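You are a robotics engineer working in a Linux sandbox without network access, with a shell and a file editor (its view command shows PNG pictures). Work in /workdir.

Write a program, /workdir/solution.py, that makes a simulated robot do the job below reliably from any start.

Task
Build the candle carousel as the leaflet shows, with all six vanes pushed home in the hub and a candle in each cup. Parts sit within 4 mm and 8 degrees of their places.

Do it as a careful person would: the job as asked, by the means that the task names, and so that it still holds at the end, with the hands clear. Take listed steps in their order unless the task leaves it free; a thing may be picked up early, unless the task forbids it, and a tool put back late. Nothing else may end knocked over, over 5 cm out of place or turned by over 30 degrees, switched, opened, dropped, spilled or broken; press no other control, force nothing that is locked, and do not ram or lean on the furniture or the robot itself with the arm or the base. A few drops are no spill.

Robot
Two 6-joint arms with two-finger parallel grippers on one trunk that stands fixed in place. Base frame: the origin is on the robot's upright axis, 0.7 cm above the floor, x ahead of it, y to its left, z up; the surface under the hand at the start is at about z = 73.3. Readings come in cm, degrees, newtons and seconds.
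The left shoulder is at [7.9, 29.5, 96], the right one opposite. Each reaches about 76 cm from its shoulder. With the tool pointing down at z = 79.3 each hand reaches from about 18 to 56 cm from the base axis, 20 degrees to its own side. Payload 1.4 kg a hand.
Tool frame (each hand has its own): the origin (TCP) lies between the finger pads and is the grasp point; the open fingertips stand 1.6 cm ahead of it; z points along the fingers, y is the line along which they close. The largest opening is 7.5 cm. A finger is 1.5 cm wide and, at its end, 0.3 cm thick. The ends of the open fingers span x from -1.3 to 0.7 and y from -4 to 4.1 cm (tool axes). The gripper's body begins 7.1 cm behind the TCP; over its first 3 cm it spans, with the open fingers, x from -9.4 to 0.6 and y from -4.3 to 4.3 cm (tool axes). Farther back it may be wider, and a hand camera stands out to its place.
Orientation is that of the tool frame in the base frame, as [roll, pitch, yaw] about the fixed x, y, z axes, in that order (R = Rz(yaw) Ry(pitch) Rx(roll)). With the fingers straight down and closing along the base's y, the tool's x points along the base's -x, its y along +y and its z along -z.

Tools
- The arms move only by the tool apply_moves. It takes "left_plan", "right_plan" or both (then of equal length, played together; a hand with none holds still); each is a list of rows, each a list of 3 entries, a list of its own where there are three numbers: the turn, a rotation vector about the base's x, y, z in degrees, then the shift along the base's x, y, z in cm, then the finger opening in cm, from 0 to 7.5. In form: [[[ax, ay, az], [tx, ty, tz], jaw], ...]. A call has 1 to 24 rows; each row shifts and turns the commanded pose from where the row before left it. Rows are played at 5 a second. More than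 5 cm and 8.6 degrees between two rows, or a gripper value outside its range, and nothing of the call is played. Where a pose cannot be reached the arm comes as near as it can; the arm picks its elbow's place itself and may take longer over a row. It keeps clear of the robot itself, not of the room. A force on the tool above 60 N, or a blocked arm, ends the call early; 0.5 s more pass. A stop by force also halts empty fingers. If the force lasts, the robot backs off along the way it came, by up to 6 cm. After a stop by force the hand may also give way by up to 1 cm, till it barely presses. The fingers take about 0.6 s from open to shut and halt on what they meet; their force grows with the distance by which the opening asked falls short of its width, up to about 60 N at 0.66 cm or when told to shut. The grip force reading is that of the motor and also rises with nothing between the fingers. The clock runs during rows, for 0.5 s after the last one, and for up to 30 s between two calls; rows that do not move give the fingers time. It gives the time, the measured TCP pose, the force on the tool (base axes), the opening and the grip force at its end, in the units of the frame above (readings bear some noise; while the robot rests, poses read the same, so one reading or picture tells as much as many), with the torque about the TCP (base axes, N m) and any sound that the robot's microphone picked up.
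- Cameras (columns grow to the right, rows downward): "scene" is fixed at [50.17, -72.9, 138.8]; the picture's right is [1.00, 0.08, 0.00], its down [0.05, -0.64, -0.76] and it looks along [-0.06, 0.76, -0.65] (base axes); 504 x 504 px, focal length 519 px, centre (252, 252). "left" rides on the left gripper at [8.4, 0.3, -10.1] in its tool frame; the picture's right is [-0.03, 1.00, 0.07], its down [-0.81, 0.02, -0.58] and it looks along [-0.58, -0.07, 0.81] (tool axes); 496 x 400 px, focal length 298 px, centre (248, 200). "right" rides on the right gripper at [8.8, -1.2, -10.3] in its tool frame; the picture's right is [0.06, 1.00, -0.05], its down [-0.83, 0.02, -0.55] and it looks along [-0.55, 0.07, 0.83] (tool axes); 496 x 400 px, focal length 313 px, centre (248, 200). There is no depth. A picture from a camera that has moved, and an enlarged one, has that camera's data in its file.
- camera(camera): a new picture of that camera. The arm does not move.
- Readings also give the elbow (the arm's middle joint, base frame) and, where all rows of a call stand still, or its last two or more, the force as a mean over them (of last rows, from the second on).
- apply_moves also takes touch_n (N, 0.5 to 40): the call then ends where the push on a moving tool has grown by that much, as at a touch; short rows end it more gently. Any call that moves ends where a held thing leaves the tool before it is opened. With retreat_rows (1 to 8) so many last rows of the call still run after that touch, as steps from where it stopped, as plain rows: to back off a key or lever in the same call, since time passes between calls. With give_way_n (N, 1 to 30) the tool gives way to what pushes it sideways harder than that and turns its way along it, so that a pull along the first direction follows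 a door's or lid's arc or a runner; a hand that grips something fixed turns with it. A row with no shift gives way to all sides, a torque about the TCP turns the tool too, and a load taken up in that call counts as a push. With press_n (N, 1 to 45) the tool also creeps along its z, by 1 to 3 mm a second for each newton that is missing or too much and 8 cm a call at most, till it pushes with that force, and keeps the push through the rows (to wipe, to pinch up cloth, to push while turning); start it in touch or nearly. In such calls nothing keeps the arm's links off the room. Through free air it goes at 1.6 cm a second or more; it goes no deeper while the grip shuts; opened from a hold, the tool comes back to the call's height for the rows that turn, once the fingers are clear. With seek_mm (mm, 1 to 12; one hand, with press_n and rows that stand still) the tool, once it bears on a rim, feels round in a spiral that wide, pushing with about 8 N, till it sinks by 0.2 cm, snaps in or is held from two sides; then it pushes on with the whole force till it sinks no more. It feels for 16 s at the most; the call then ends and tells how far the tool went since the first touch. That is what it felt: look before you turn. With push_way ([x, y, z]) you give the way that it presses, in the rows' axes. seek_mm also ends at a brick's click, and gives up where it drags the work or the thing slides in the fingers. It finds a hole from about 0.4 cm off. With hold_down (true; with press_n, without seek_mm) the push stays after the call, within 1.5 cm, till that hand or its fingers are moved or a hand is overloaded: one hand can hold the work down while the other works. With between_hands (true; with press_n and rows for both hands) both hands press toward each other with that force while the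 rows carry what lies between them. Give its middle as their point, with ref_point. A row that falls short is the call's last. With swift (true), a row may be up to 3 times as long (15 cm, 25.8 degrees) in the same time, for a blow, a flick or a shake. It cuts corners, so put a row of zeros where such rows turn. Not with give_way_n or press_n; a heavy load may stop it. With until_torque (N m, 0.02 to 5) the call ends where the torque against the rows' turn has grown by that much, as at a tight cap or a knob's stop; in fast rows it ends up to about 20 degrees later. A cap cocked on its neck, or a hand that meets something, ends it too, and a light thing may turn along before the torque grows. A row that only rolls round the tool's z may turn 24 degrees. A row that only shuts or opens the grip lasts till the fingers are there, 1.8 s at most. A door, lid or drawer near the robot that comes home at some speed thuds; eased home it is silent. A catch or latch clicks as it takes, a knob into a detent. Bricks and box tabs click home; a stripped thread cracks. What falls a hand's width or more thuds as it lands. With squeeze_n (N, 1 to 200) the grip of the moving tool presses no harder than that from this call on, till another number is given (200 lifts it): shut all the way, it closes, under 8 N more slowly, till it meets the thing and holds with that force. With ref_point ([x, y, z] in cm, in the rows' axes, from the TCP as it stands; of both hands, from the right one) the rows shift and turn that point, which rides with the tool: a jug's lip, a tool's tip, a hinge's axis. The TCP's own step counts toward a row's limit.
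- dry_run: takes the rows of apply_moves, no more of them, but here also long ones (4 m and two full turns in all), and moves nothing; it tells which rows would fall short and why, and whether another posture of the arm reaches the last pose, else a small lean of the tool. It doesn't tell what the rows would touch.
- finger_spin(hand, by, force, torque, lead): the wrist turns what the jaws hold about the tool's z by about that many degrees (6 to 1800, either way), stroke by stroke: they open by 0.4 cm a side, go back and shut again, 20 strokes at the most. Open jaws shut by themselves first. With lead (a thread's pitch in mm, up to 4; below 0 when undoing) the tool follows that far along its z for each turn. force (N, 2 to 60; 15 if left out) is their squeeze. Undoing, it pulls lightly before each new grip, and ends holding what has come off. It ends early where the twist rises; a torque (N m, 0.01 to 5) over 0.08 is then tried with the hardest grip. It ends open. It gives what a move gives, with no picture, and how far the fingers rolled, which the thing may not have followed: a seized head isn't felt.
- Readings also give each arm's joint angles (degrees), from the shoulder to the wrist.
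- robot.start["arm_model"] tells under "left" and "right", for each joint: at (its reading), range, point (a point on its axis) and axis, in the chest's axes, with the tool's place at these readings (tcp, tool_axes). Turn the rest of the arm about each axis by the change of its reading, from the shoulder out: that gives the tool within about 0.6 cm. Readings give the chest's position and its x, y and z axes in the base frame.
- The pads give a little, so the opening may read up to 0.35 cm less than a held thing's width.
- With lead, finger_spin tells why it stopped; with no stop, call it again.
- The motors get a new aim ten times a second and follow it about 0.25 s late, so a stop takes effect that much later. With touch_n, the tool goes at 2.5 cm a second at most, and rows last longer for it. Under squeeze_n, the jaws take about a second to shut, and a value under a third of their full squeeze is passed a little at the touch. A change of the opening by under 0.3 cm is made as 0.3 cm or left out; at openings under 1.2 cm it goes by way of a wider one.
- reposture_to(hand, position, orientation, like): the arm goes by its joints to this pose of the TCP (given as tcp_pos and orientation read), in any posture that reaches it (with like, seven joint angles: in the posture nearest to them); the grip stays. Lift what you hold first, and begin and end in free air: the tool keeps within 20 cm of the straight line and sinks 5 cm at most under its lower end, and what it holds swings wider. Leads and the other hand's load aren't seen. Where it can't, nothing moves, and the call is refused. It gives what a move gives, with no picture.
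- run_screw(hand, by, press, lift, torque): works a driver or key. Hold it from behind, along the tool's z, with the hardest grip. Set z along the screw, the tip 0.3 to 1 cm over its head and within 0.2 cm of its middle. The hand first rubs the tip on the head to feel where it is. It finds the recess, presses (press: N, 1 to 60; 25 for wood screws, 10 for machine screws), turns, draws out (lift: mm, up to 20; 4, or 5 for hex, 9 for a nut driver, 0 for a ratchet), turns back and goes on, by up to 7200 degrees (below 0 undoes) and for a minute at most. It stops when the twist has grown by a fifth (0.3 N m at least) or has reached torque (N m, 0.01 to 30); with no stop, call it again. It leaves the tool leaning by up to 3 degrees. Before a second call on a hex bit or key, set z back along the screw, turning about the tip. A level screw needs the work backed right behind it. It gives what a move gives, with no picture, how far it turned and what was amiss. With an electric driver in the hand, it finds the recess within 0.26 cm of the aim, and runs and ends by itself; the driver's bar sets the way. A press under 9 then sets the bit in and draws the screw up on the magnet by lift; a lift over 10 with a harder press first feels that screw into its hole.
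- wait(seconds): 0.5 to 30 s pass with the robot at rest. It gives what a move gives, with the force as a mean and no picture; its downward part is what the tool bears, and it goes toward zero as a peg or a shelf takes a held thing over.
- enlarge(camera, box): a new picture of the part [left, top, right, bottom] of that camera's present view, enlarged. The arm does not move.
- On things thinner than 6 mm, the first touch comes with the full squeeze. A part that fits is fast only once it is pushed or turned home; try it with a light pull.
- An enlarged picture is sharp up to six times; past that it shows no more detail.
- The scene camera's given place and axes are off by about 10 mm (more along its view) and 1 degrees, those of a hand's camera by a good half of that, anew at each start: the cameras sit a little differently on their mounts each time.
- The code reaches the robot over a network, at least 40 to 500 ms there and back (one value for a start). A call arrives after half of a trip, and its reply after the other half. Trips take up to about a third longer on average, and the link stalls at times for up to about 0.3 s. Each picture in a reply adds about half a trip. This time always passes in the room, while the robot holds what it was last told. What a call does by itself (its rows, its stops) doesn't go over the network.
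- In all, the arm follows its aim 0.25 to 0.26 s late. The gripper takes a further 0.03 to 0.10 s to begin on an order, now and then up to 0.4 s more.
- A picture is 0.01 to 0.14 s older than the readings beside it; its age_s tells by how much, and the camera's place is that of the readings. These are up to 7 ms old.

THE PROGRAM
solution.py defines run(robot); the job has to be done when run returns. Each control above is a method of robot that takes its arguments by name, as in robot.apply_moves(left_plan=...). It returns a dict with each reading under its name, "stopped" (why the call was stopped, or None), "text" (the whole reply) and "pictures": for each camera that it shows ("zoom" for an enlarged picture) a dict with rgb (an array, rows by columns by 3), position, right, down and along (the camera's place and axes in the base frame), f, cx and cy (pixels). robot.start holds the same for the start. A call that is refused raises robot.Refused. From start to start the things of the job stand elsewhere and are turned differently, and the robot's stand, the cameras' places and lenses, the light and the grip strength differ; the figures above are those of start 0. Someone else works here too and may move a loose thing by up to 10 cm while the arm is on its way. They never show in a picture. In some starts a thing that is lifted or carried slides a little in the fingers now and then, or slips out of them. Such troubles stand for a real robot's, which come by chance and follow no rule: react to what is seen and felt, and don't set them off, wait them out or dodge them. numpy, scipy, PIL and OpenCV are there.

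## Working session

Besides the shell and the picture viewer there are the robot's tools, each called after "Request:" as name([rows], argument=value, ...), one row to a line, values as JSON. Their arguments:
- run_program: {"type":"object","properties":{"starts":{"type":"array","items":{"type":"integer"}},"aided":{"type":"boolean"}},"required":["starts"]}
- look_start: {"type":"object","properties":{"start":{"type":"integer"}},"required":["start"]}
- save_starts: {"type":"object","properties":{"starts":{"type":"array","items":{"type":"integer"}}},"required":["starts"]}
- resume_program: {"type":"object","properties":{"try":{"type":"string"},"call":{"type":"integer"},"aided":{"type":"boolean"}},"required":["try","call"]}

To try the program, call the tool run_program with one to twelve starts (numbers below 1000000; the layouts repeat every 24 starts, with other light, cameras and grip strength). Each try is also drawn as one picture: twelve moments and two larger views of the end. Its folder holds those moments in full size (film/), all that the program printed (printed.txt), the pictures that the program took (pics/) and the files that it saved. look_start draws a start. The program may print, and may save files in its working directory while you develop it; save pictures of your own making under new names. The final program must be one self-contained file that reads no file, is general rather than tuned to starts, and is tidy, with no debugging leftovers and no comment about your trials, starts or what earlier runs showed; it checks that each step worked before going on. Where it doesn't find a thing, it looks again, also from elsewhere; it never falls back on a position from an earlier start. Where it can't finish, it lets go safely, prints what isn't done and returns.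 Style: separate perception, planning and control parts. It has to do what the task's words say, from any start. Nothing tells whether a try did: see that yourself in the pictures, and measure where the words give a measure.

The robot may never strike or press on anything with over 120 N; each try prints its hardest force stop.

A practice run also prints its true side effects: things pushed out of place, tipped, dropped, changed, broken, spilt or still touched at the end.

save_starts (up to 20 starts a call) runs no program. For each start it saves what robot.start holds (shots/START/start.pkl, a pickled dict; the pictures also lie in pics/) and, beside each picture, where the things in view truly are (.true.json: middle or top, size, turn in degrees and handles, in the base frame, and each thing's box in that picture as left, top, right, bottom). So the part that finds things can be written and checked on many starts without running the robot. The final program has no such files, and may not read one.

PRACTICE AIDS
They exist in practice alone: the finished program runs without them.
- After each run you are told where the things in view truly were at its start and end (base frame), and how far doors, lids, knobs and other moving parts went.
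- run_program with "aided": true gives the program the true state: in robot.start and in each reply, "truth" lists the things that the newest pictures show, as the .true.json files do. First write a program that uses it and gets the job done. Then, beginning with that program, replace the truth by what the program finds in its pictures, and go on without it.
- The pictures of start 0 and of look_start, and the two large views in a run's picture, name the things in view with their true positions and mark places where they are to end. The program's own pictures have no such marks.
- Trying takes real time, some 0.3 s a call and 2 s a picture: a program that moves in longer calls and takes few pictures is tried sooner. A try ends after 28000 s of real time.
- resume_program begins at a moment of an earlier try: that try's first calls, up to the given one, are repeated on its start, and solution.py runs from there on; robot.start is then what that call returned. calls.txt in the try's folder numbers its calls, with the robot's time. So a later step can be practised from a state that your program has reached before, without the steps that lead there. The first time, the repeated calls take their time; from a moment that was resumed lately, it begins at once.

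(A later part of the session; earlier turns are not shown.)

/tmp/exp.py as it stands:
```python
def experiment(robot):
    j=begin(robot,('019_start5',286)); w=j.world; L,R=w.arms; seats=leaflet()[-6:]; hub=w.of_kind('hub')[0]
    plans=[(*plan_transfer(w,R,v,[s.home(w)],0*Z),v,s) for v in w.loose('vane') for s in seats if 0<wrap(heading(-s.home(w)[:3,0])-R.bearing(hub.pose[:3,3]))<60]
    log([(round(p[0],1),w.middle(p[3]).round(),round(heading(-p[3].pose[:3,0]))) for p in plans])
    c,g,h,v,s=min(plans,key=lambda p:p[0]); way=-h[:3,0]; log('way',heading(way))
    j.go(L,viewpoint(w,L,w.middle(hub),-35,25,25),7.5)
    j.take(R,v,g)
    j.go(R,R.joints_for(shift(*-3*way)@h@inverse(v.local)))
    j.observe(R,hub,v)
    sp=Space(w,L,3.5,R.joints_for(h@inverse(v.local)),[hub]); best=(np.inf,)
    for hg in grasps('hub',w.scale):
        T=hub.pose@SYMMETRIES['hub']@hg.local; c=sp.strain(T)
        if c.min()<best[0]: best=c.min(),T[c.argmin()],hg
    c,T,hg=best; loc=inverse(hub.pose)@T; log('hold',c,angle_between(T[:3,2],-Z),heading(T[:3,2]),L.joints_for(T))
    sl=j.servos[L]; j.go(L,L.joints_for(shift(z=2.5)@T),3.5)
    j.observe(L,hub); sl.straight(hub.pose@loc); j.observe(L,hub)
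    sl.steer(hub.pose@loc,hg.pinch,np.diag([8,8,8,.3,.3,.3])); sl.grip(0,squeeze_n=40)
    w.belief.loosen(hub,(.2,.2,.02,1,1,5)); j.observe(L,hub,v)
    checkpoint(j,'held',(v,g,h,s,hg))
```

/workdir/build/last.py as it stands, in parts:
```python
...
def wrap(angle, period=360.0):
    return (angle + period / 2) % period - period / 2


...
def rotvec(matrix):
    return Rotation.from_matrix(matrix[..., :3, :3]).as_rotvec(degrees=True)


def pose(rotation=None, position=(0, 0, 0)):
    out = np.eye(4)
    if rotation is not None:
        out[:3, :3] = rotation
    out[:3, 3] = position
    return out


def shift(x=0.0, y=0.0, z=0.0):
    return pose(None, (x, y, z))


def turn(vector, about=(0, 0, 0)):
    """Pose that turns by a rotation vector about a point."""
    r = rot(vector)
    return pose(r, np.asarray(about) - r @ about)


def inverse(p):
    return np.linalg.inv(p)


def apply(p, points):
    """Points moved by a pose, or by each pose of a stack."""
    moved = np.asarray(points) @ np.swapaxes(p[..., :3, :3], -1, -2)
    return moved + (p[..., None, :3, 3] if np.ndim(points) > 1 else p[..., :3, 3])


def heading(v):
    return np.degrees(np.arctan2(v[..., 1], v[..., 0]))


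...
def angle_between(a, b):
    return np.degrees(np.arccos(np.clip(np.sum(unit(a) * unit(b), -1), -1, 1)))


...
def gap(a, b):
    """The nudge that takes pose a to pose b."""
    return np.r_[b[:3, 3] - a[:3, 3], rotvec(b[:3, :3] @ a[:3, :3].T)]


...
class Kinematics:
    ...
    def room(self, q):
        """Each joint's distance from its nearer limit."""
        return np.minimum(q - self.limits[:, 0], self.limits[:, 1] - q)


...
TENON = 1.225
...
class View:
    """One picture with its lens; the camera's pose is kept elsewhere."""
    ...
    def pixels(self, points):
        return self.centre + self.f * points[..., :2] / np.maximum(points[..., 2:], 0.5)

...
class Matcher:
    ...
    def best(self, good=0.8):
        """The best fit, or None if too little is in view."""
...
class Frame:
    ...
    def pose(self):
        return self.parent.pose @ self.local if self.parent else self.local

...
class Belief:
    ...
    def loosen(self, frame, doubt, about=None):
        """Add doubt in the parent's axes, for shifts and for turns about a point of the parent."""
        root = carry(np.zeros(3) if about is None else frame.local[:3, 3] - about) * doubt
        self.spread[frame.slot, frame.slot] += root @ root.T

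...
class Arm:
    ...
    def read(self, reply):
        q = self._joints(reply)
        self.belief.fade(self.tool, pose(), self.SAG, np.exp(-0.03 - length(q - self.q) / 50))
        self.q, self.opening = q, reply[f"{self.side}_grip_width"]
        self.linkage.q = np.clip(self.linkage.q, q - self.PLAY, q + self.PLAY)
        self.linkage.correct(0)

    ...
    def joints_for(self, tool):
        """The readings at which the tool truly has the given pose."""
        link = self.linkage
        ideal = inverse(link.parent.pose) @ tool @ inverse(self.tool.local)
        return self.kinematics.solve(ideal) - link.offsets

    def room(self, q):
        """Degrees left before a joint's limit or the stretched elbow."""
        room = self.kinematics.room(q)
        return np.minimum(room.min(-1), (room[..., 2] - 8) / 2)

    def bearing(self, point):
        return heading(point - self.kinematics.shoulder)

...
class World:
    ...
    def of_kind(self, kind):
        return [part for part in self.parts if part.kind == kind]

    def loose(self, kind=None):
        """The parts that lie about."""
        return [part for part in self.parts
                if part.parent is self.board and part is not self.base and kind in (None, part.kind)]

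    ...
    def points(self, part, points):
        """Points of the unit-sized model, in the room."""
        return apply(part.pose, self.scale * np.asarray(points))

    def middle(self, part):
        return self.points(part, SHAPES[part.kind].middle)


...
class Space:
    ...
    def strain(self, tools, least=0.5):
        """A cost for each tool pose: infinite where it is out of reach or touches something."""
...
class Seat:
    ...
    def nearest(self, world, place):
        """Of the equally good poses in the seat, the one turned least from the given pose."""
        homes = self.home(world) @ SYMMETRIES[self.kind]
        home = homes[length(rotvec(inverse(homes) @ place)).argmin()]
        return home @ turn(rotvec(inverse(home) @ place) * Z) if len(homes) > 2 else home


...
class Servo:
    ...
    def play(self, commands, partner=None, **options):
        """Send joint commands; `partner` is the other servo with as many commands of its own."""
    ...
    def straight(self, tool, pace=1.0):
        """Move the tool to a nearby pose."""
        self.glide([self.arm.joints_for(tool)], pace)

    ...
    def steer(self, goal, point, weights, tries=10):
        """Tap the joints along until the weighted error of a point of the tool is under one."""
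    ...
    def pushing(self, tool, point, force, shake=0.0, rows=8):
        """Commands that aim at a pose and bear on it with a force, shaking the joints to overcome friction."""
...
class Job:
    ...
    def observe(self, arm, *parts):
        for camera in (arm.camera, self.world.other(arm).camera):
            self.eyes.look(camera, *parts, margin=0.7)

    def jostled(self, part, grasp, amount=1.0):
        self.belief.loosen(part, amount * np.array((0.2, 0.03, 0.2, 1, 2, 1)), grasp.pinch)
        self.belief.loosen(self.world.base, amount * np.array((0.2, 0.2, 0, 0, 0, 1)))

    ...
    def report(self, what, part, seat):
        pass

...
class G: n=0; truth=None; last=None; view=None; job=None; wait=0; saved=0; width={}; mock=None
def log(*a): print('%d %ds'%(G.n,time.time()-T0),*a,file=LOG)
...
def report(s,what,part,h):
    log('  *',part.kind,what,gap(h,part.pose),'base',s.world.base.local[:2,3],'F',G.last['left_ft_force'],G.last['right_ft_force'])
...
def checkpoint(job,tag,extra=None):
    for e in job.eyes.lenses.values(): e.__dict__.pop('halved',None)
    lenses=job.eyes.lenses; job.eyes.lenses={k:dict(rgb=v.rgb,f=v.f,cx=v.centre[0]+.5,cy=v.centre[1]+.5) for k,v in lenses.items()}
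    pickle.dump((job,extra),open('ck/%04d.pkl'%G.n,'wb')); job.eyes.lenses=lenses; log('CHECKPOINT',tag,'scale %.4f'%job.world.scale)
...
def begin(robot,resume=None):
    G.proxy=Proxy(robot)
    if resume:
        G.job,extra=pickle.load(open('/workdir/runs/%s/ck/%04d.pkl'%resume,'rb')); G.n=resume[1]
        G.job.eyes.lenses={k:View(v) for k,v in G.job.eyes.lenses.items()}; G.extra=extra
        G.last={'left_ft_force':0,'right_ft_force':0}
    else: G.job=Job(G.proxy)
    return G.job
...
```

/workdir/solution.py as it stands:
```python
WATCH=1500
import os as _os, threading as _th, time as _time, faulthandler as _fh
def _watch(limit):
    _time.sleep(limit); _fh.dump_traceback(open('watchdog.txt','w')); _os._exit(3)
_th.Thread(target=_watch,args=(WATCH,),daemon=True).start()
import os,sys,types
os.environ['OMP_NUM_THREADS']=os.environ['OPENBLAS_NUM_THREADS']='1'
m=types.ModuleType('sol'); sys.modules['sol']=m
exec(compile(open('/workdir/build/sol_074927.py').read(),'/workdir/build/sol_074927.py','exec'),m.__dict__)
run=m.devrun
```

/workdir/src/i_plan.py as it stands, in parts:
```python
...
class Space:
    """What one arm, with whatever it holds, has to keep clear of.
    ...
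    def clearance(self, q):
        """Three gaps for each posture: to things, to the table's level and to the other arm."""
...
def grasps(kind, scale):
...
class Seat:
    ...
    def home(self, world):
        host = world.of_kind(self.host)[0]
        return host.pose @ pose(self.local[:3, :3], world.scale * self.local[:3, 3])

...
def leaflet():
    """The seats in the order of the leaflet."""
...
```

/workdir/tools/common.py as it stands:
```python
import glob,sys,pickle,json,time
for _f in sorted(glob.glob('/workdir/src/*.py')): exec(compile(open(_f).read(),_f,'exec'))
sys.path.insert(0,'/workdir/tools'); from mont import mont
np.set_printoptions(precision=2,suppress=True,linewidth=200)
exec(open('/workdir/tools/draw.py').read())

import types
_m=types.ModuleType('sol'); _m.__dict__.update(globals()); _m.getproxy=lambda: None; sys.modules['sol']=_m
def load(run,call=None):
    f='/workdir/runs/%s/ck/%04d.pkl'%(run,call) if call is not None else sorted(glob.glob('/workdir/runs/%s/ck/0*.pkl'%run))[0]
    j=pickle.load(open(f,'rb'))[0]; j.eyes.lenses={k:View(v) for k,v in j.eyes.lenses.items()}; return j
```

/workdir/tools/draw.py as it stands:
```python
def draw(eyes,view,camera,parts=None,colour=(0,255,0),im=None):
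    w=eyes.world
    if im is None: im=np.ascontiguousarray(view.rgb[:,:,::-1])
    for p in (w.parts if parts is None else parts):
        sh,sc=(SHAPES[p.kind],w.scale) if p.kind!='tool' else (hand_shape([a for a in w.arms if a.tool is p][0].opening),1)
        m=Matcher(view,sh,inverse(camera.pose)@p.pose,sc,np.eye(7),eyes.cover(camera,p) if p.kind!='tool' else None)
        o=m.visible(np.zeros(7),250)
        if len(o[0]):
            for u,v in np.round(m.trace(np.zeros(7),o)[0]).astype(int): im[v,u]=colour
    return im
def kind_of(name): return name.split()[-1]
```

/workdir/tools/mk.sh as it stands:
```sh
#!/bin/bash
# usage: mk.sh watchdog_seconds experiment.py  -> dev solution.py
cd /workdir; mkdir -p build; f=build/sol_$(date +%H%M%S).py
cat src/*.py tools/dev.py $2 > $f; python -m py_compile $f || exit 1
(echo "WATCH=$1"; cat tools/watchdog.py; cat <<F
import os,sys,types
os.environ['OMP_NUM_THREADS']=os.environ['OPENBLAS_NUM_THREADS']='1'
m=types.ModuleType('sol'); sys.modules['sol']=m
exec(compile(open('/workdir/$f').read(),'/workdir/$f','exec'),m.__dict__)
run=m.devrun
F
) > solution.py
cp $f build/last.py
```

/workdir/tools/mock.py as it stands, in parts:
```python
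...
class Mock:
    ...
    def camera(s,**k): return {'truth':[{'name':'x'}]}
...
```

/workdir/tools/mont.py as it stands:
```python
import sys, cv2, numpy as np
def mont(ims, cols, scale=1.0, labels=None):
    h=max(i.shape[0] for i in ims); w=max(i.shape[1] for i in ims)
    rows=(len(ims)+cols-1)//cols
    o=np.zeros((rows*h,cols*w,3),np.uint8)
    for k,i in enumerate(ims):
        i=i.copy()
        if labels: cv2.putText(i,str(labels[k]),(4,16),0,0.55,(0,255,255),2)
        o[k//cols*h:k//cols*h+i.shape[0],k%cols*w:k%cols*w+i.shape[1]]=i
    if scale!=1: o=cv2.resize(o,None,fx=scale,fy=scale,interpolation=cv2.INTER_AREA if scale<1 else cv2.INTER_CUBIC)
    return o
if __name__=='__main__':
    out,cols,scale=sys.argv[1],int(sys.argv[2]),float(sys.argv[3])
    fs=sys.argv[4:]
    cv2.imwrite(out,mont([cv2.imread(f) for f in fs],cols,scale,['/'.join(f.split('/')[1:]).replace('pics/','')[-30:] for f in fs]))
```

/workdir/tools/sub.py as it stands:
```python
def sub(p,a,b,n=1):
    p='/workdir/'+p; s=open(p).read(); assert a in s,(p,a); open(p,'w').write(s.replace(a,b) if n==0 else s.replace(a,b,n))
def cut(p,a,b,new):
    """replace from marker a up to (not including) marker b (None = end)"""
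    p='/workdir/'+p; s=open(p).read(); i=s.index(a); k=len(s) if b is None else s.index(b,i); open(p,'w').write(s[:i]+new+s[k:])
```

```bash
cd /workdir && cat > /tmp/t.py <<'E'
exec(open('/workdir/tools/common.py').read())
j=load('019_start5',286); w=j.world; L,R=w.arms; seats=leaflet()[-6:]; hub=w.of_kind('hub')[0]
print([round(heading(-s.home(w)[:3,0])) for s in seats])
s=[s for s in seats if 0<wrap(heading(-s.home(w)[:3,0])-R.bearing(hub.pose[:3,3]))<60][0]
for v in w.loose('vane'): print(w.middle(v),Rotation.from_matrix(v.pose[:3,:3]).as_euler('xyz',degrees=True).round(),apply(v.local,[2.75,0,0])[2].round(2))
A=Space(w,R,3.3,None); Bs=Space(w,R,2.3,None)
for g in grasps('vane',w.scale):
    t=round(angle_between(g.local[:3,2],-Z))
    if g.local[0,2]<0 and t in(20,30,40) :
        T=np.array([v.pose@(SYMMETRIES['vane'][int(v.pose[2,2]<0)])@g.local for v in w.loose('vane')]); q=R.joints_for(T); qq=R.joints_for(s.home(w)@g.local)[None]
        print(t,g.pinch,R.room(q).round(),A.clearance(q)[:,0],'|',R.room(qq).round(),Bs.clearance(qq)[:,0])
E
timeout 100 python /tmp/t.py
```

```text
[105, 165, -135, -75, -15, 45]
[ 31.34 -32.36  76.29] [ -5.  -3. -61.] 0.64
[ 48.87 -17.06  76.1 ] [-14.  -0. 107.] 0.64
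[25.16 -3.68 75.42] [-49.  -1.  82.] -0.11
[ 39.28 -36.58  75.98] [-12.  -1. -85.] 0.47
[ 52.37 -36.4   77.  ] [-30.  16. -92.] 2.4
[ 29.56 -17.52  76.16] [-12.   1. -85.] 0.7
20 [0.03 0.   1.49] [  0.  28. -42.  16. -58.  21.] [ 0.57 -0.63 -0.44  0.17  0.77  0.38] | [24.] [0.42]
30 [0.03 0.   1.49] [ -7.  23. -34.  10. -61.  19.] [ 0.51 -0.99 -0.48  0.11  0.84  0.32] | [33.] [0.71]
40 [0.03 0.   1.49] [-15.  17. -28.   3. -67.  17.] [ 0.45 -0.69 -0.52  0.06 -0.05  0.27] | [32.] [0.99]
20 [-0.06  0.    1.26] [  0.  28. -42.  16. -57.  20.] [ 0.32 -0.67 -0.61 -0.07  0.62  0.13] | [24.] [0.36]
30 [-0.06  0.    1.26] [ -7.  23. -34.  10. -60.  19.] [ 0.26 -1.03 -0.65 -0.13  0.97  0.08] | [33.] [0.6]
40 [-0.06  0.    1.26] [-15.  17. -28.   4. -66.  17.] [ 0.21 -0.67 -0.68 -0.08 -0.01  0.04] | [32.] [0.86]
20 [-0.22  0.    0.84] [  0.  28. -43.  16. -56.  20.] [-0.12 -0.75 -0.9  -0.09  0.34 -0.11] | [25.] [0.23]
30 [-0.22  0.    0.84] [ -7.  23. -35.  10. -59.  18.] [-0.07 -1.11 -0.94 -0.16  0.77 -0.08] | [33.] [0.53]
40 [-0.22  0.    0.84] [-15.  17. -29.   4. -65.  17.] [-0.05 -0.82 -0.96 -0.1   0.07 -0.06] | [32.] [0.69]
```

```bash
cd /workdir && cat > /tmp/t.py <<'E'
exec(open('/workdir/tools/common.py').read())
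ims=[]
for r in ('015_start5','015_start7','015_start8'):
    w,p,cam,a,k=pickle.load(open(sorted(glob.glob(f'runs/{r}/ck/disc*'))[0],'rb')); j=load(r); w=j.world; v=View(p)
    im=np.ascontiguousarray(p['rgb'][:,:,::-1]); 
    px=v.pixels(apply(inverse(w.overview.pose),np.array([w.middle(x) for x in w.of_kind('vane')])))
    lo=np.maximum(px.min(0)-70,0).astype(int); hi=(px.max(0)+70).astype(int); s=600/(hi-lo).max()
    im=cv2.resize(im[lo[1]:hi[1],lo[0]:hi[0]],None,fx=s,fy=s,interpolation=cv2.INTER_CUBIC)
    for u in (v.pixels(apply(inverse(w.overview.pose),w.points(w.board,SHAPES['board'].corners[:64])))-lo)*s: cv2.circle(im,tuple(u.astype(int).tolist()),1,(0,255,0))
    o=np.zeros((602,602,3),np.uint8); o[:im.shape[0],:im.shape[1]]=im; ims.append(o)
cv2.imwrite('v/a.png',np.hstack(ims))
E
timeout 100 python /tmp/t.py
```

```text
(no output)
```

View /workdir/v/a.png

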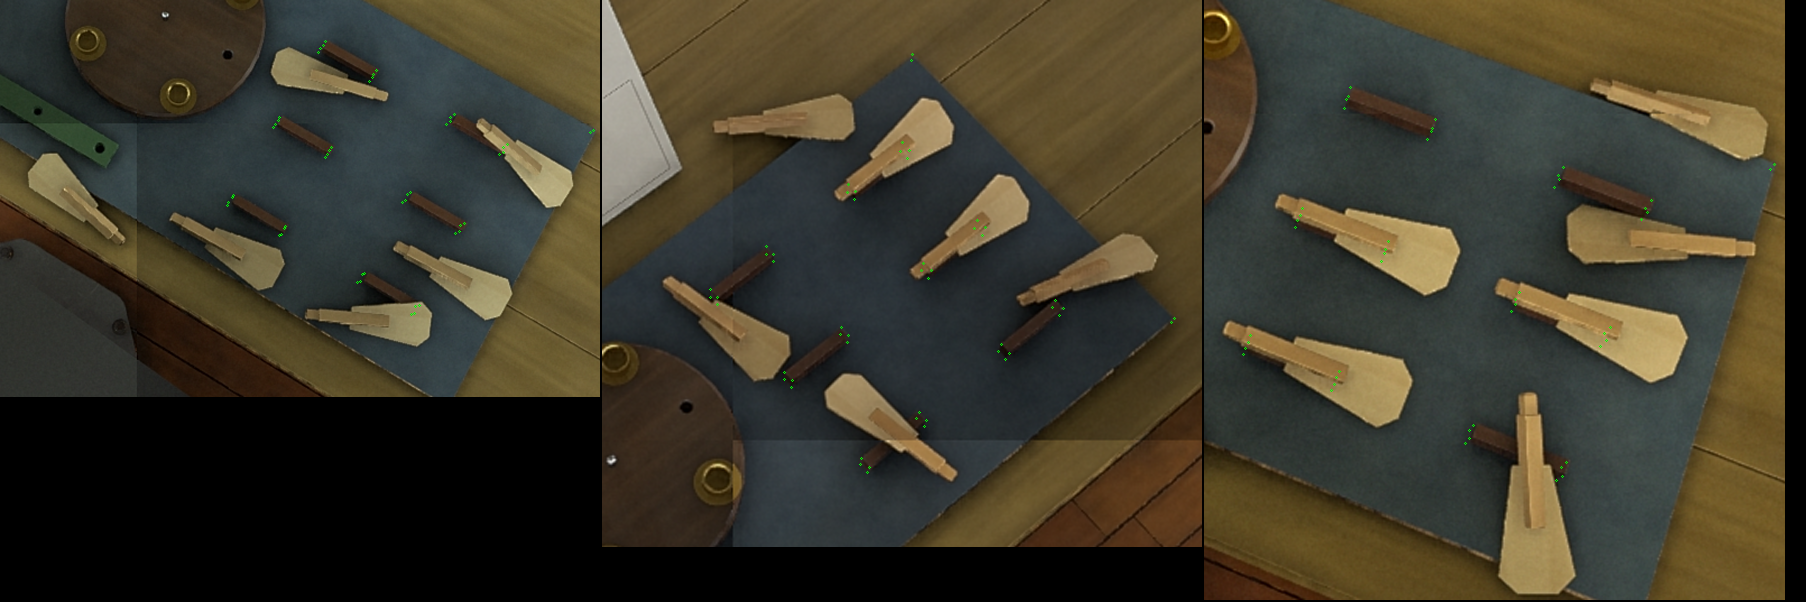

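```bash
cd /workdir && python - <<'E'
s=open('/tmp/exp.py').read()
s=s.replace("    plans=[","    Space.strain.__defaults__=(0.2,)\n    plans=[",1)
open('/tmp/exp.py','w').write(s)
E
tools/mk.sh 1500 /tmp/exp.py; timeout 200 python tools/mock.py /workdir/build/last.py; cut -c1-250 /tmp/mock/log.txt
```

```text
rows 173 pics 12
286 0s [(np.float64(14.9), array([ 31., -32.,  76.]), 119), (inf, array([ 49., -17.,  76.]), -73), (inf, array([25., -4., 75.]), -98), (np.float64(15.7), array([ 39., -37.,  76.]), 95), (inf, array([ 52., -36.,  77.]), 88), (np.float64(9.9), array([ 
286 0s way 45.23400463173472
287 1s    glide left 1 [ 41.39   9.45 105.72] q [-21.  16.  73.  67. -30.  46.] err [ 0.  0. -0.  0.  0.  0.]
287 1s  TAKE right vane [ 29.56 -17.52  76.16] cost 9.9 tilt 42 yaw -265 [0.03 0.   1.49]
288 1s    glide right 1 [ 29.68 -15.48  82.37] q [ 17.  14. 129.  35.  40. -75.] err [-0. -0.  0.  0.  0.  0.]
289 1s    glide right 1 [ 29.64 -15.44  78.86] q [ 17.  20. 132.  27.  41. -75.] err [-0. -0.  0.  0.  0.  0.]
290 1s    glide right 1 [ 29.64 -15.44  77.36] q [ 17.  23. 132.  23.  41. -75.] err [-0. -0.  0.  0.  0.  0.]
290 1s    steer 0 True 0.5->0.5 [-0.01 -0.08 -0.04 -0.03  0.12 -0.15]
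290 1s    steer 0 True 0.5->0.5 [-0.01 -0.08 -0.04 -0.03  0.12 -0.15]
291 1s    grip 0 1.0846516683069425 0
292 1s    glide right 1 [ 29.59 -15.45  80.81] q [ 17.  17. 130.  32.  41. -75.] err [-0. -0.  0.  0.  0. -0.]
293 1s    glide right 1 [39.   -6.08 96.8 ] q [ 36.   2. 110.  25.   5.  -7.] err [ 0.  0. -0.  0. -0.  0.]
293 1s hold 0.2871520573084182 89.57816400426397 -62.767898364309865 [-24.96  18.96 130.42 -55.32 -36.89   0.83]
294 1s    glide left 2 [ 44.18   0.68 100.73] q [-25.  15. 129. -49. -37.   1.] err [ 0. -0.  0.  0. -0.  0.]
295 1s    glide left 1 [44.18  0.69 98.35] q [-25.  19. 130. -55. -37.   1.] err [ 0. -0. -0.  0. -0.  0.]
296 1s    steer 1 True 1.3->0.5 [ 0.03 -0.06 -0.01 -0.04 -0.1   0.21]
297 1s    grip 0 1 0
297 1s CHECKPOINT held scale 1.0233
297 1s END cpu 2 wait 0
```

```bash
cd /workdir && python - <<'E'
s=open('/tmp/exp.py').read()
s=s.replace("if c.min()<best[0]:","if c.min()<best[0] and angle_between(hg.local[:3,2],-Z)<52:",1)
s+='''    sr=j.servos[R]; tip=v.local[:3,3]
    def place(b): return s.nearest(w,h)@shift(b)
    D=w.scale*TENON
    for back in (1.2,0.4,0.1,-0.15):
        way=-place(0)[:3,0]; goal=place(D+back)@inverse(v.local)
        if back>0.3: sr.straight(goal)
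        sr.steer(goal,v.local[:3,3],block_diag((8 if back>1 else 16)*np.eye(3)-(5 if back>1 else 8)*np.outer(way,way),0.5*np.eye(3)),6)
        j.report('steered %.2f'%back,v,place(D))
        w.belief.loosen(hub,(.05,.05,.01,.3,.3,1)); j.jostled(v,g,0.3); j.observe(R,hub,v); j.report('seen',v,place(D))
    checkpoint(j,'mouth',(v,g,h,s,hg))
    TL=L.tool.pose
    for f in (1.5,3,6,10,15):
        sr.play(sr.pushing(place(max(0,apply(inverse(place(0)),v.pose[:3,3])[0]-0.3))@inverse(v.local),v.local[:3,3],f*way,1.2),(sl,sl.pushing(TL,hg.pinch,-0.9*f*way,1.2*(f>2))))
        j.report('pushed %.1f'%f,v,place(0)); log('holder moved',gap(TL,L.tool.pose))
        w.belief.loosen(hub,(.3,.3,.05,2,2,3)); j.jostled(v,g,1); j.observe(R,hub,v); j.report('seen',v,place(0)); log(apply(inverse(place(0)),v.pose[:3,3]))
    sr.play(sr.pushing(R.tool.pose,tip,0*way,rows=4),(sl,sl.pushing(L.tool.pose,hg.pinch,0*way,rows=4)))
    checkpoint(j,'pushed',(v,g,h,s,hg))
    G.proxy.camera(camera='left'); log([(x['name'],x['centre'],x['yaw'],x['tilt']) for x in G.truth if x.get('centre',[0,0,0])[2]>83])
'''
open('/tmp/exp.py','w').write(s)
E
tools/mk.sh 1500 /tmp/exp.py; timeout 200 python tools/mock.py /workdir/build/last.py; grep hold /tmp/mock/log.txt | head -1
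```

```text
rows 274 pics 30
293 1s hold 3.308644681595713 49.869601861107434 -99.21728188284112 [-25.55  40.87  52.81  72.01 -46.32  66.6 ]
```

Request:
resume_program(try="019_start5", call=286, aided=true)

```text
start 5: the program ran to its end; ended at 522 s after 81 calls; force stops 0; side effects: fir hub is still touched; fir vane0 is still touched; picture: runs/020_start5/film.png
truly, at the start (base frame, cm): carousel turntable middle [46.9, 18.3, 85.4], turned -168.0 degrees; carousel post middle [49.3, 36.3, 84.4], turned -168.0 degrees; carousel post middle [49.7, 30.4, 84.4], turned -115.0 degrees; carousel bridge middle [30.1, 4.9, 76.4], turned 94.0 degrees; vane hub middle [35.2, 18.2, 78.3], turned 178.0 degrees; carousel vane middle [29.7, -17.2, 76.5], turned -84.0 degrees; carousel vane middle [25.2, -3.4, 75.7], turned 83.0 degrees; carousel vane middle [49.0, -16.7, 76.5], turned 107.0 degrees; carousel vane middle [31.6, -32.0, 76.6], turned -60.0 degrees; carousel vane middle [39.5, -36.1, 76.5], turned -84.0 degrees; carousel vane middle [52.6, -35.9, 77.5], turned -92.0 degrees; carousel candle middle [29.5, 42.0, 77.7], turned 107.0 degrees; carousel candle middle [52.3, 38.3, 78.6], turned -155.0 degrees; carousel candle middle [27.3, 15.8, 78.6], turned -37.0 degrees; carousel candle middle [53.9, 28.1, 78.6], turned -73.0 degrees; carousel project board middle [41.8, -0.2, 76.2], turned -86.0 degrees
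truly, at the end (base frame, cm): carousel turntable middle [44.7, 0.2, 87.5], turned 178.0 degrees; carousel post middle [44.2, 7.3, 84.5], turned 164.0 degrees; carousel post middle [45.1, -6.9, 84.5], turned -129.0 degrees; carousel bridge middle [44.7, 0.2, 92.0], turned 94.0 degrees; vane hub middle [44.9, 0.2, 97.3], turned 107.0 degrees; carousel vane middle [39.4, -5.6, 96.1], turned -133.0 degrees; carousel vane middle [25.2, -3.4, 75.7], turned 83.0 degrees; carousel vane middle [49.0, -16.6, 76.5], turned 107.0 degrees; carousel vane middle [31.5, -32.0, 76.6], turned -61.0 degrees; carousel vane middle [39.5, -36.1, 76.5], turned -84.0 degrees; carousel vane middle [52.6, -36.1, 77.4], turned -92.0 degrees; carousel candle middle [29.5, 42.0, 77.7], turned 107.0 degrees; carousel candle middle [52.3, 38.4, 78.6], turned -155.0 degrees; carousel candle middle [27.3, 15.8, 78.6], turned -37.0 degrees; carousel candle middle [53.9, 28.1, 78.6], turned -73.0 degrees; carousel base middle [44.6, 0.1, 77.5], turned -86.0 degrees
^^^^^^^^^^^^^^^^^^^^^^^^^^^^^^^^^^^^^^^^^^^^^^^^^^^^^^^^^^^^^^^^^^^^^^^^^^^^^^^^^^^^^^^^^^^^^^^^^^^^^^^^^^^^^^^^^^^^^^^^^^
  File "/workdir/build/sol_075308.py", line 1379, in play
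    raise Trouble(f"the {self.arm.side} arm was stopped on its way")
sol.Trouble: the right arm was stopped on its way
```

```bash
cd /workdir; cut -c1-220 runs/020_start5/log.txt | grep -v "see .* True q\(0.[89].\|1.00\) n[0-9]* s[0-9] " | tail -n +2 | head -90
```

```text
286 81s way 45.23400463173472
287 85s    glide left 1 [ 41.4    9.3  105.94] q [-21.  16.  72.  67. -30.  45.] err [ 0.35 -0.08  0.61 -0.21 -0.5   0.41]
287 85s  TAKE right vane [ 29.56 -17.52  76.16] cost 9.9 tilt 42 yaw -265 [0.03 0.   1.49]
288 89s    glide right 1 [ 29.72 -15.6   82.28] q [ 17.  14. 129.  35.  40. -75.] err [ 0.1  -0.06 -0.06  0.08  0.29  0.19]
290 91s    glide right 1 [ 29.61 -15.6   78.83] q [ 17.  21. 131.  28.  40. -75.] err [-0.05 -0.1   0.01  0.11  0.25 -0.03]
291 92s     see right vane True q0.94 n181 s17 [ 0.07 -0.14  0.31 -0.08  0.37  0.82]
292 96s    glide right 1 [ 29.41 -15.63  77.67] q [ 17.  24. 131.  26.  40. -75.] err [ 0.14  0.83 -0.08 -0.91  0.31 -0.01]
302 129s    steer 10 False 2.4->2.5 [ 0.1   0.03 -0.39 -0.11 -1.86  0.76]
313 164s    steer 10 False 3.1->2.7 [-0.03  0.11 -0.42 -0.4  -1.6   0.67]
314 167s    grip 0 0.99 33.6
315 170s    glide right 1 [ 29.84 -15.36  81.19] q [ 17.  18. 128.  35.  41. -75.] err [ 0.14  0.09  0.25  0.11 -0.   -0.01]
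318 179s    glide right 1 [38.93 -6.12 97.24] q [ 35.   1. 110.  24.   7.  -6.] err [-0.06  0.23 -0.23  0.45  0.25 -0.13]
320 181s hold 2.111292796671953 49.84030533596155 -98.88910415726625 [-25.61  39.71  54.93  70.26 -46.1   66.55]
321 184s    glide left 1 [ 44.61   0.83 101.8 ] q [-26.  41.  47.  77. -46.  66.] err [ 0.01  0.88 -0.88  0.61 -0.2   0.07]
324 188s    glide left 1 [44.8   0.74 98.72] q [-26.  40.  55.  70. -46.  67.] err [ 0.05  0.04 -0.47  0.57 -0.26 -0.07]
329 195s    steer 3 True 1.9->0.6 [-0.07  0.04 -0.03  0.17  0.08  0.16]
330 198s    grip 0 1.47 36.6
332 200s CHECKPOINT held scale 1.0233
333 204s    glide right 1 [39.18 -5.92 97.21] q [ 36.   3. 108.  26.   6.  -6.] err [ 0.09 -0.13 -0.21  0.07  0.18  0.09]
336 210s    steer 3 True 2.4->0.7 [-0.06 -0.14  0.01 -0.44  0.04 -0.27]
336 210s   * vane steered 1.20 [-0.79 -0.71  0.01  0.44 -0.04  0.27] base [-0.16 -0.06] F [4.0, -0.4, 2.0] [1.3, 0.9, 0.3]
337 210s     see right hub True q0.95 n98 s10 [-0.17  0.17 -0.04 -0.16  0.72 -0.38]
338 211s   * vane seen [-0.87 -0.53 -0.16  0.73  0.48 -0.14] base [-0.12 -0.04] F [4.0, -0.4, 2.0] [1.3, 0.9, 0.3]
339 214s    glide right 1 [39.67 -5.36 97.28] q [ 36.   5. 106.  26.   6.  -7.] err [ 0.03 -0.16 -0.02 -0.18 -0.1  -0.13]
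342 220s    steer 3 True 2.5->0.4 [-0.02 -0.03  0.02 -0.23 -0.19  0.13]
342 220s   * vane steered 0.40 [-0.26 -0.25 -0.01  0.23  0.19 -0.13] base [-0.12 -0.04] F [3.9, -0.9, 0.6] [-1.4, -1.1, 0.3]
344 222s   * vane seen [-0.24 -0.35  0.    0.3   0.08  0.06] base [-0.15 -0.05] F [3.9, -0.9, 0.6] [-1.4, -1.1, 0.3]
346 225s    steer 2 True 2.8->2.5 [ 0.1   0.23 -0.06 -0.41  0.08 -0.06]
346 225s   * vane steered 0.10 [-0.17 -0.3   0.06  0.41 -0.08  0.06] base [-0.15 -0.05] F [4.1, -2.8, 1.1] [-0.3, 0.4, 0.3]
348 226s   * vane seen [-0.17 -0.3   0.05  0.49 -0.08  0.06] base [-0.15 -0.06] F [4.1, -2.8, 1.1] [-0.3, 0.4, 0.3]
352 239s    steer 4 True 4.2->1.8 [-0.12 -0.12  0.06 -1.07  0.17 -0.52]
352 239s   * vane steered -0.15 [ 0.23  0.23 -0.06  1.07 -0.17  0.52] base [-0.15 -0.06] F [3.5, -0.7, 1.2] [1.6, 0.0, 0.7]
354 241s   * vane seen [ 0.16  0.21  0.02  1.07 -0.04  0.34] base [-0.15 -0.03] F [3.5, -0.7, 1.2] [1.6, 0.0, 0.7]
354 241s CHECKPOINT mouth scale 1.0231
355 248s   * vane pushed 1.5 [-0.46 -0.58  0.08  0.42  0.37  0.18] base [-0.15 -0.03] F [2.7, 0.7, -0.1] [-0.6, -2.8, -0.5]
355 248s holder moved [ 0.04 -0.02  0.01 -0.06 -0.18 -0.06]
357 249s     see left hub True q0.92 n254 s14 [-0.18  0.02  0.16 -0.01 -0.79 -0.26]
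357 249s   * vane seen [-0.67 -0.67  0.02  0.48  0.83 -0.11] base [-0.17  0.01] F [2.7, 0.7, -0.1] [-0.6, -2.8, -0.5]
357 249s [ 0.95 -0.02  0.02]
358 257s   * vane pushed 3.0 [-0.59 -0.6   0.07  0.33  0.4  -0.08] base [-0.17  0.01] F [1.7, 2.0, 0.3] [-5.5, -5.1, -3.1]
358 257s holder moved [ 0.09  0.08  0.15  0.22 -0.35  0.  ]
360 258s     see left hub True q0.93 n254 s13 [-0.12  0.1   0.08  0.06 -0.81 -0.3 ]
360 258s   * vane seen [-0.69 -0.7   0.01  0.04  0.69 -0.12] base [-0.19  0.03] F [1.7, 2.0, 0.3] [-5.5, -5.1, -3.1]
360 258s [ 0.98 -0.01  0.01]
361 265s   * vane pushed 6.0 [-0.54 -0.69  0.04 -0.04  0.22 -0.02] base [-0.19  0.03] F [4.3, 2.7, 0.6] [-5.4, -5.0, -1.6]
361 265s holder moved [ 0.15  0.04  0.09  0.09 -0.36  0.13]
363 267s     see left hub True q0.91 n254 s14 [-0.16 -0.01  0.12 -0.12 -0.69 -0.4 ]
363 267s   * vane seen [-0.68 -0.69  0.   -0.18  0.48 -0.37] base [-0.19  0.05] F [4.3, 2.7, 0.6] [-5.4, -5.0, -1.6]
363 267s [ 0.97 -0.01  0.  ]
364 274s   * vane pushed 10.0 [-0.57 -0.68  0.06 -0.3   0.09 -0.13] base [-0.19  0.05] F [5.8, 5.9, 0.1] [-6.1, -6.7, 0.5]
364 274s holder moved [ 0.09  0.03  0.04 -0.05 -0.15  0.29]
366 276s     see left hub True q0.91 n254 s35 [-0.28 -0.05  0.16 -0.21 -0.36 -0.71]
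366 276s   * vane seen [-0.68 -0.7   0.   -0.39  0.43 -0.73] base [-0.19  0.06] F [5.8, 5.9, 0.1] [-6.1, -6.7, 0.5]
366 276s [ 0.97 -0.02  0.  ]
367 282s   TEXT None ['left hand out of reach, approached as far as the arm can: row 5 (row 5: the arm would meet the other arm; short by 0.6 cm and 1.0 degrees)', 'right hand out of reach, approached as far as the arm c
367 282s Traceback (most recent call last):
  File "/workdir/build/sol_075308.py", line 1698, in devrun
    try: experiment(robot)
         ~~~~~~~~~~^^^^^^^
  File "/workdir/build/sol_075308.py", line 1733, in experiment
    sr.play(sr.pushing(place(max(0,apply(inverse(place(0)),v.pose[:3,3])[0]-0.3))@inverse(v.local),v.local[:3,3],f*way,1.2),(sl,sl.pushing(TL,hg.pinch,-0.9*f*way,1.2*(f>2))))
    ~~~~~~~^^^^^^^^^^^^^^^^^^^^^^^^^^^^^^^^^^^^^^^^^^^^^^^^^^^^^^^^^^^^^^^^^^^^^^^^^^^^^^^^^^^^^^^^^^^^^^^^^^^^^^^^^^^^^^^^^^^^^^^^^^^^^^^^^^^^^^^^^^^^^^^^^^^^^^^^^^^^^^^^^^^
  File "/workdir/build/sol_075308.py", line 1379, in play
    raise Trouble(f"the {self.arm.side} arm was stopped on its way")
sol.Trouble: the right arm was stopped on its way

367 282s END cpu 5 wait 198
```

```bash
cd /workdir
ls runs/020_start5/o | tr '\n' ' '; python tools/mont.py v/a.png 3 1.2 runs/020_start5/o/0365* runs/020_start5/o/0366* runs/020_start5/o/0303* runs/020_start5/o/0337* runs/020_start5/o/0338* runs/020_start5/film/11*; grep TEXT runs/020_start5/log.txt
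```

```text
0289_right.jpg 0291_right.jpg 0303_right.jpg 0316_right.jpg 0319_right.jpg 0320_left.jpg 0322_left.jpg 0323_right.jpg 0325_left.jpg 0326_right.jpg 0331_left.jpg 0332_right.jpg 0337_right.jpg 0338_left.jpg 0343_right.jpg 0344_left.jpg 0347_right.jpg 0348_left.jpg 0353_right.jpg 0354_left.jpg 0356_right.jpg 0357_left.jpg 0359_right.jpg 0360_left.jpg 0362_right.jpg 0363_left.jpg 0365_right.jpg 0366_left.jpg 367 282s   TEXT None ['left hand out of reach, approached as far as the arm can: row 5 (row 5: the arm would meet the other arm; short by 0.6 cm and 1.0 degrees)', 'right hand out of reach, approached as far as the arm can: row 5 (row 5: the arm would meet the other arm; short by 1.0 cm and 3.0 degrees)']
```

View /workdir/v/a.png

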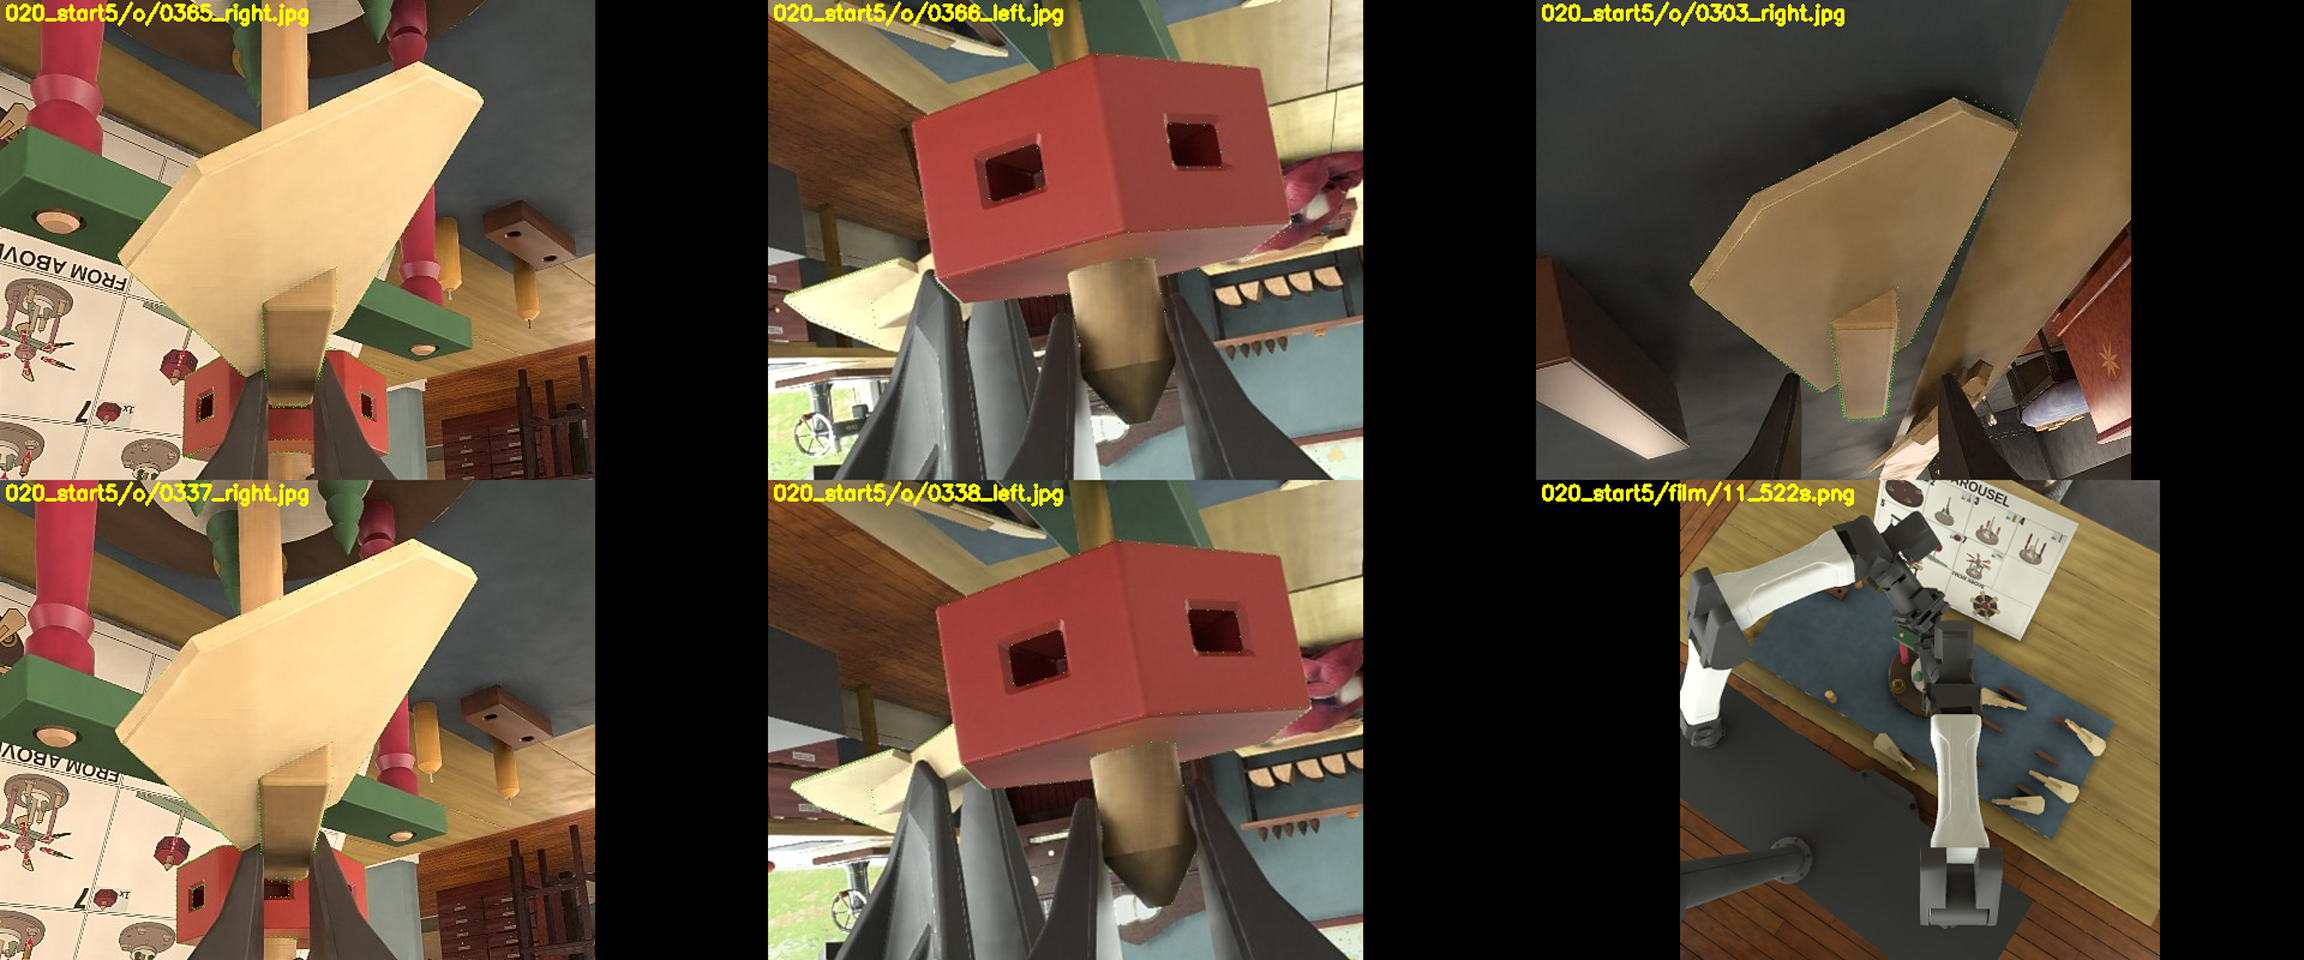

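```bash
cd /workdir && ls runs/020_start5/pics | tail -3; python - <<'E'
import cv2,glob,numpy as np
f=sorted(glob.glob('/workdir/runs/020_start5/pics/*.png'))[-1]; im=cv2.imread(f)
c=im[70:200,150:410]; c=(255*(c/255.)**0.5).astype(np.uint8)
cv2.imwrite('/workdir/v/a.png',cv2.resize(c,None,fx=5,fy=5,interpolation=cv2.INTER_CUBIC))
E
```

```text
412_zoom.png
413_zoom.json
413_zoom.png
```

View /workdir/v/a.png

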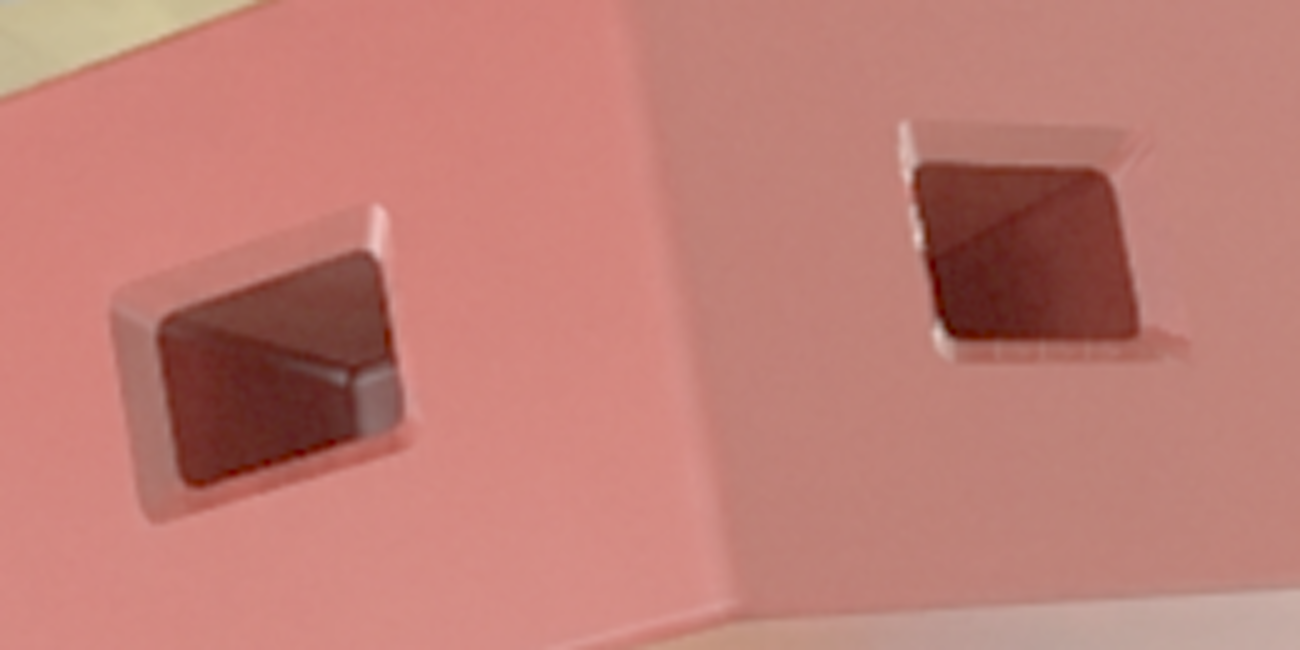

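```bash
cd /workdir && cat > /tmp/exp.py <<'E'
def experiment(robot):
    j=begin(robot,('020_start5',354)); w=j.world; L,R=w.arms; hub=w.of_kind('hub')[0]; v,g,h,s,hg=G.extra
    sl,sr=j.servos[L],j.servos[R]; tip=v.local[:3,3]
    def place(b): return s.nearest(w,h)@shift(b)
    way=-place(0)[:3,0]; TL=L.tool.pose; log('vane in tool',rotvec(v.local@g.local),apply(inverse(v.local),g.pinch))
    def state(tag):
        d=gap(TL,L.tool.pose); rel=inverse(shift(*d[:3])@place(0))@v.pose; log(tag,rel[:3,3],rotvec(rel),'holder',d[:3],G.last['left_ft_force'],G.last['right_ft_force']); return rel[0,3]
    left=0.95
    for f in (3,7,11):
        for r in ([0,0,0],) if f==3 else ([0,0,0],[4,0,0],[-4,0,0],[0,3,0],[0,-3,0],[0,0,3],[0,0,-3],[0,0,0]):
            sr.play(sr.pushing(place(max(0,left-.2))@turn(np.array(r,float))@inverse(v.local),tip,f*way,1.2),(sl,sl.pushing(TL,hg.pinch,-0.9*f*way,1.2)))
            left=state('%d %s'%(f,r))
            if left<0.2: break
        if left<0.2: break
    sr.play(sr.pushing(R.tool.pose,tip,0*way,1),(sl,sl.pushing(L.tool.pose,hg.pinch,0*way,1)))
    w.belief.loosen(hub,(.3,.3,.05,2,2,3)); j.jostled(v,g,1); j.observe(R,hub,v); log(apply(inverse(place(0)),v.pose[:3,3]))
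    checkpoint(j,'pushed',(v,g,h,s,hg))
    G.proxy.camera(camera='left'); log([(x['name'],x['centre'],x['yaw'],x['tilt']) for x in G.truth if x.get('centre',[0,0,0])[2]>83])
E
tools/mk.sh 1500 /tmp/exp.py; timeout 200 python tools/mock.py /workdir/build/last.py
```

```text
rows 26 pics 2
```

Request:
resume_program(try="020_start5", call=354, aided=true)

```text
start 5: the program ran to its end; ended at 537 s after 14 calls; force stops 0; side effects: fir hub is still touched; fir vane0 is still touched; picture: runs/021_start5/film.png
truly, at the start (base frame, cm): carousel turntable middle [46.9, 18.3, 85.4], turned -168.0 degrees; carousel post middle [49.3, 36.3, 84.4], turned -168.0 degrees; carousel post middle [49.7, 30.4, 84.4], turned -115.0 degrees; carousel bridge middle [30.1, 4.9, 76.4], turned 94.0 degrees; vane hub middle [35.2, 18.2, 78.3], turned 178.0 degrees; carousel vane middle [29.7, -17.2, 76.5], turned -84.0 degrees; carousel vane middle [25.2, -3.4, 75.7], turned 83.0 degrees; carousel vane middle [49.0, -16.7, 76.5], turned 107.0 degrees; carousel vane middle [31.6, -32.0, 76.6], turned -60.0 degrees; carousel vane middle [39.5, -36.1, 76.5], turned -84.0 degrees; carousel vane middle [52.6, -35.9, 77.5], turned -92.0 degrees; carousel candle middle [29.5, 42.0, 77.7], turned 107.0 degrees; carousel candle middle [52.3, 38.3, 78.6], turned -155.0 degrees; carousel candle middle [27.3, 15.8, 78.6], turned -37.0 degrees; carousel candle middle [53.9, 28.1, 78.6], turned -73.0 degrees; carousel project board middle [41.8, -0.2, 76.2], turned -86.0 degrees
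truly, at the end (base frame, cm): carousel turntable middle [45.1, 0.6, 87.5], turned -177.0 degrees; carousel post middle [44.6, 7.7, 84.5], turned 164.0 degrees; carousel post middle [45.5, -6.5, 84.5], turned -129.0 degrees; carousel bridge middle [45.0, 0.6, 92.0], turned 94.0 degrees; vane hub middle [45.1, 0.5, 97.4], turned 107.0 degrees; carousel vane middle [39.6, -5.3, 96.2], turned -134.0 degrees; carousel vane middle [25.2, -3.4, 75.7], turned 83.0 degrees; carousel vane middle [49.0, -16.6, 76.5], turned 107.0 degrees; carousel vane middle [31.5, -32.0, 76.6], turned -61.0 degrees; carousel vane middle [39.5, -36.1, 76.5], turned -84.0 degrees; carousel vane middle [52.6, -36.1, 77.4], turned -92.0 degrees; carousel candle middle [29.5, 42.0, 77.7], turned 107.0 degrees; carousel candle middle [52.3, 38.4, 78.6], turned -155.0 degrees; carousel candle middle [27.3, 15.8, 78.6], turned -37.0 degrees; carousel candle middle [53.9, 28.1, 78.6], turned -73.0 degrees; carousel base middle [45.0, 0.6, 77.5], turned -86.0 degrees
```

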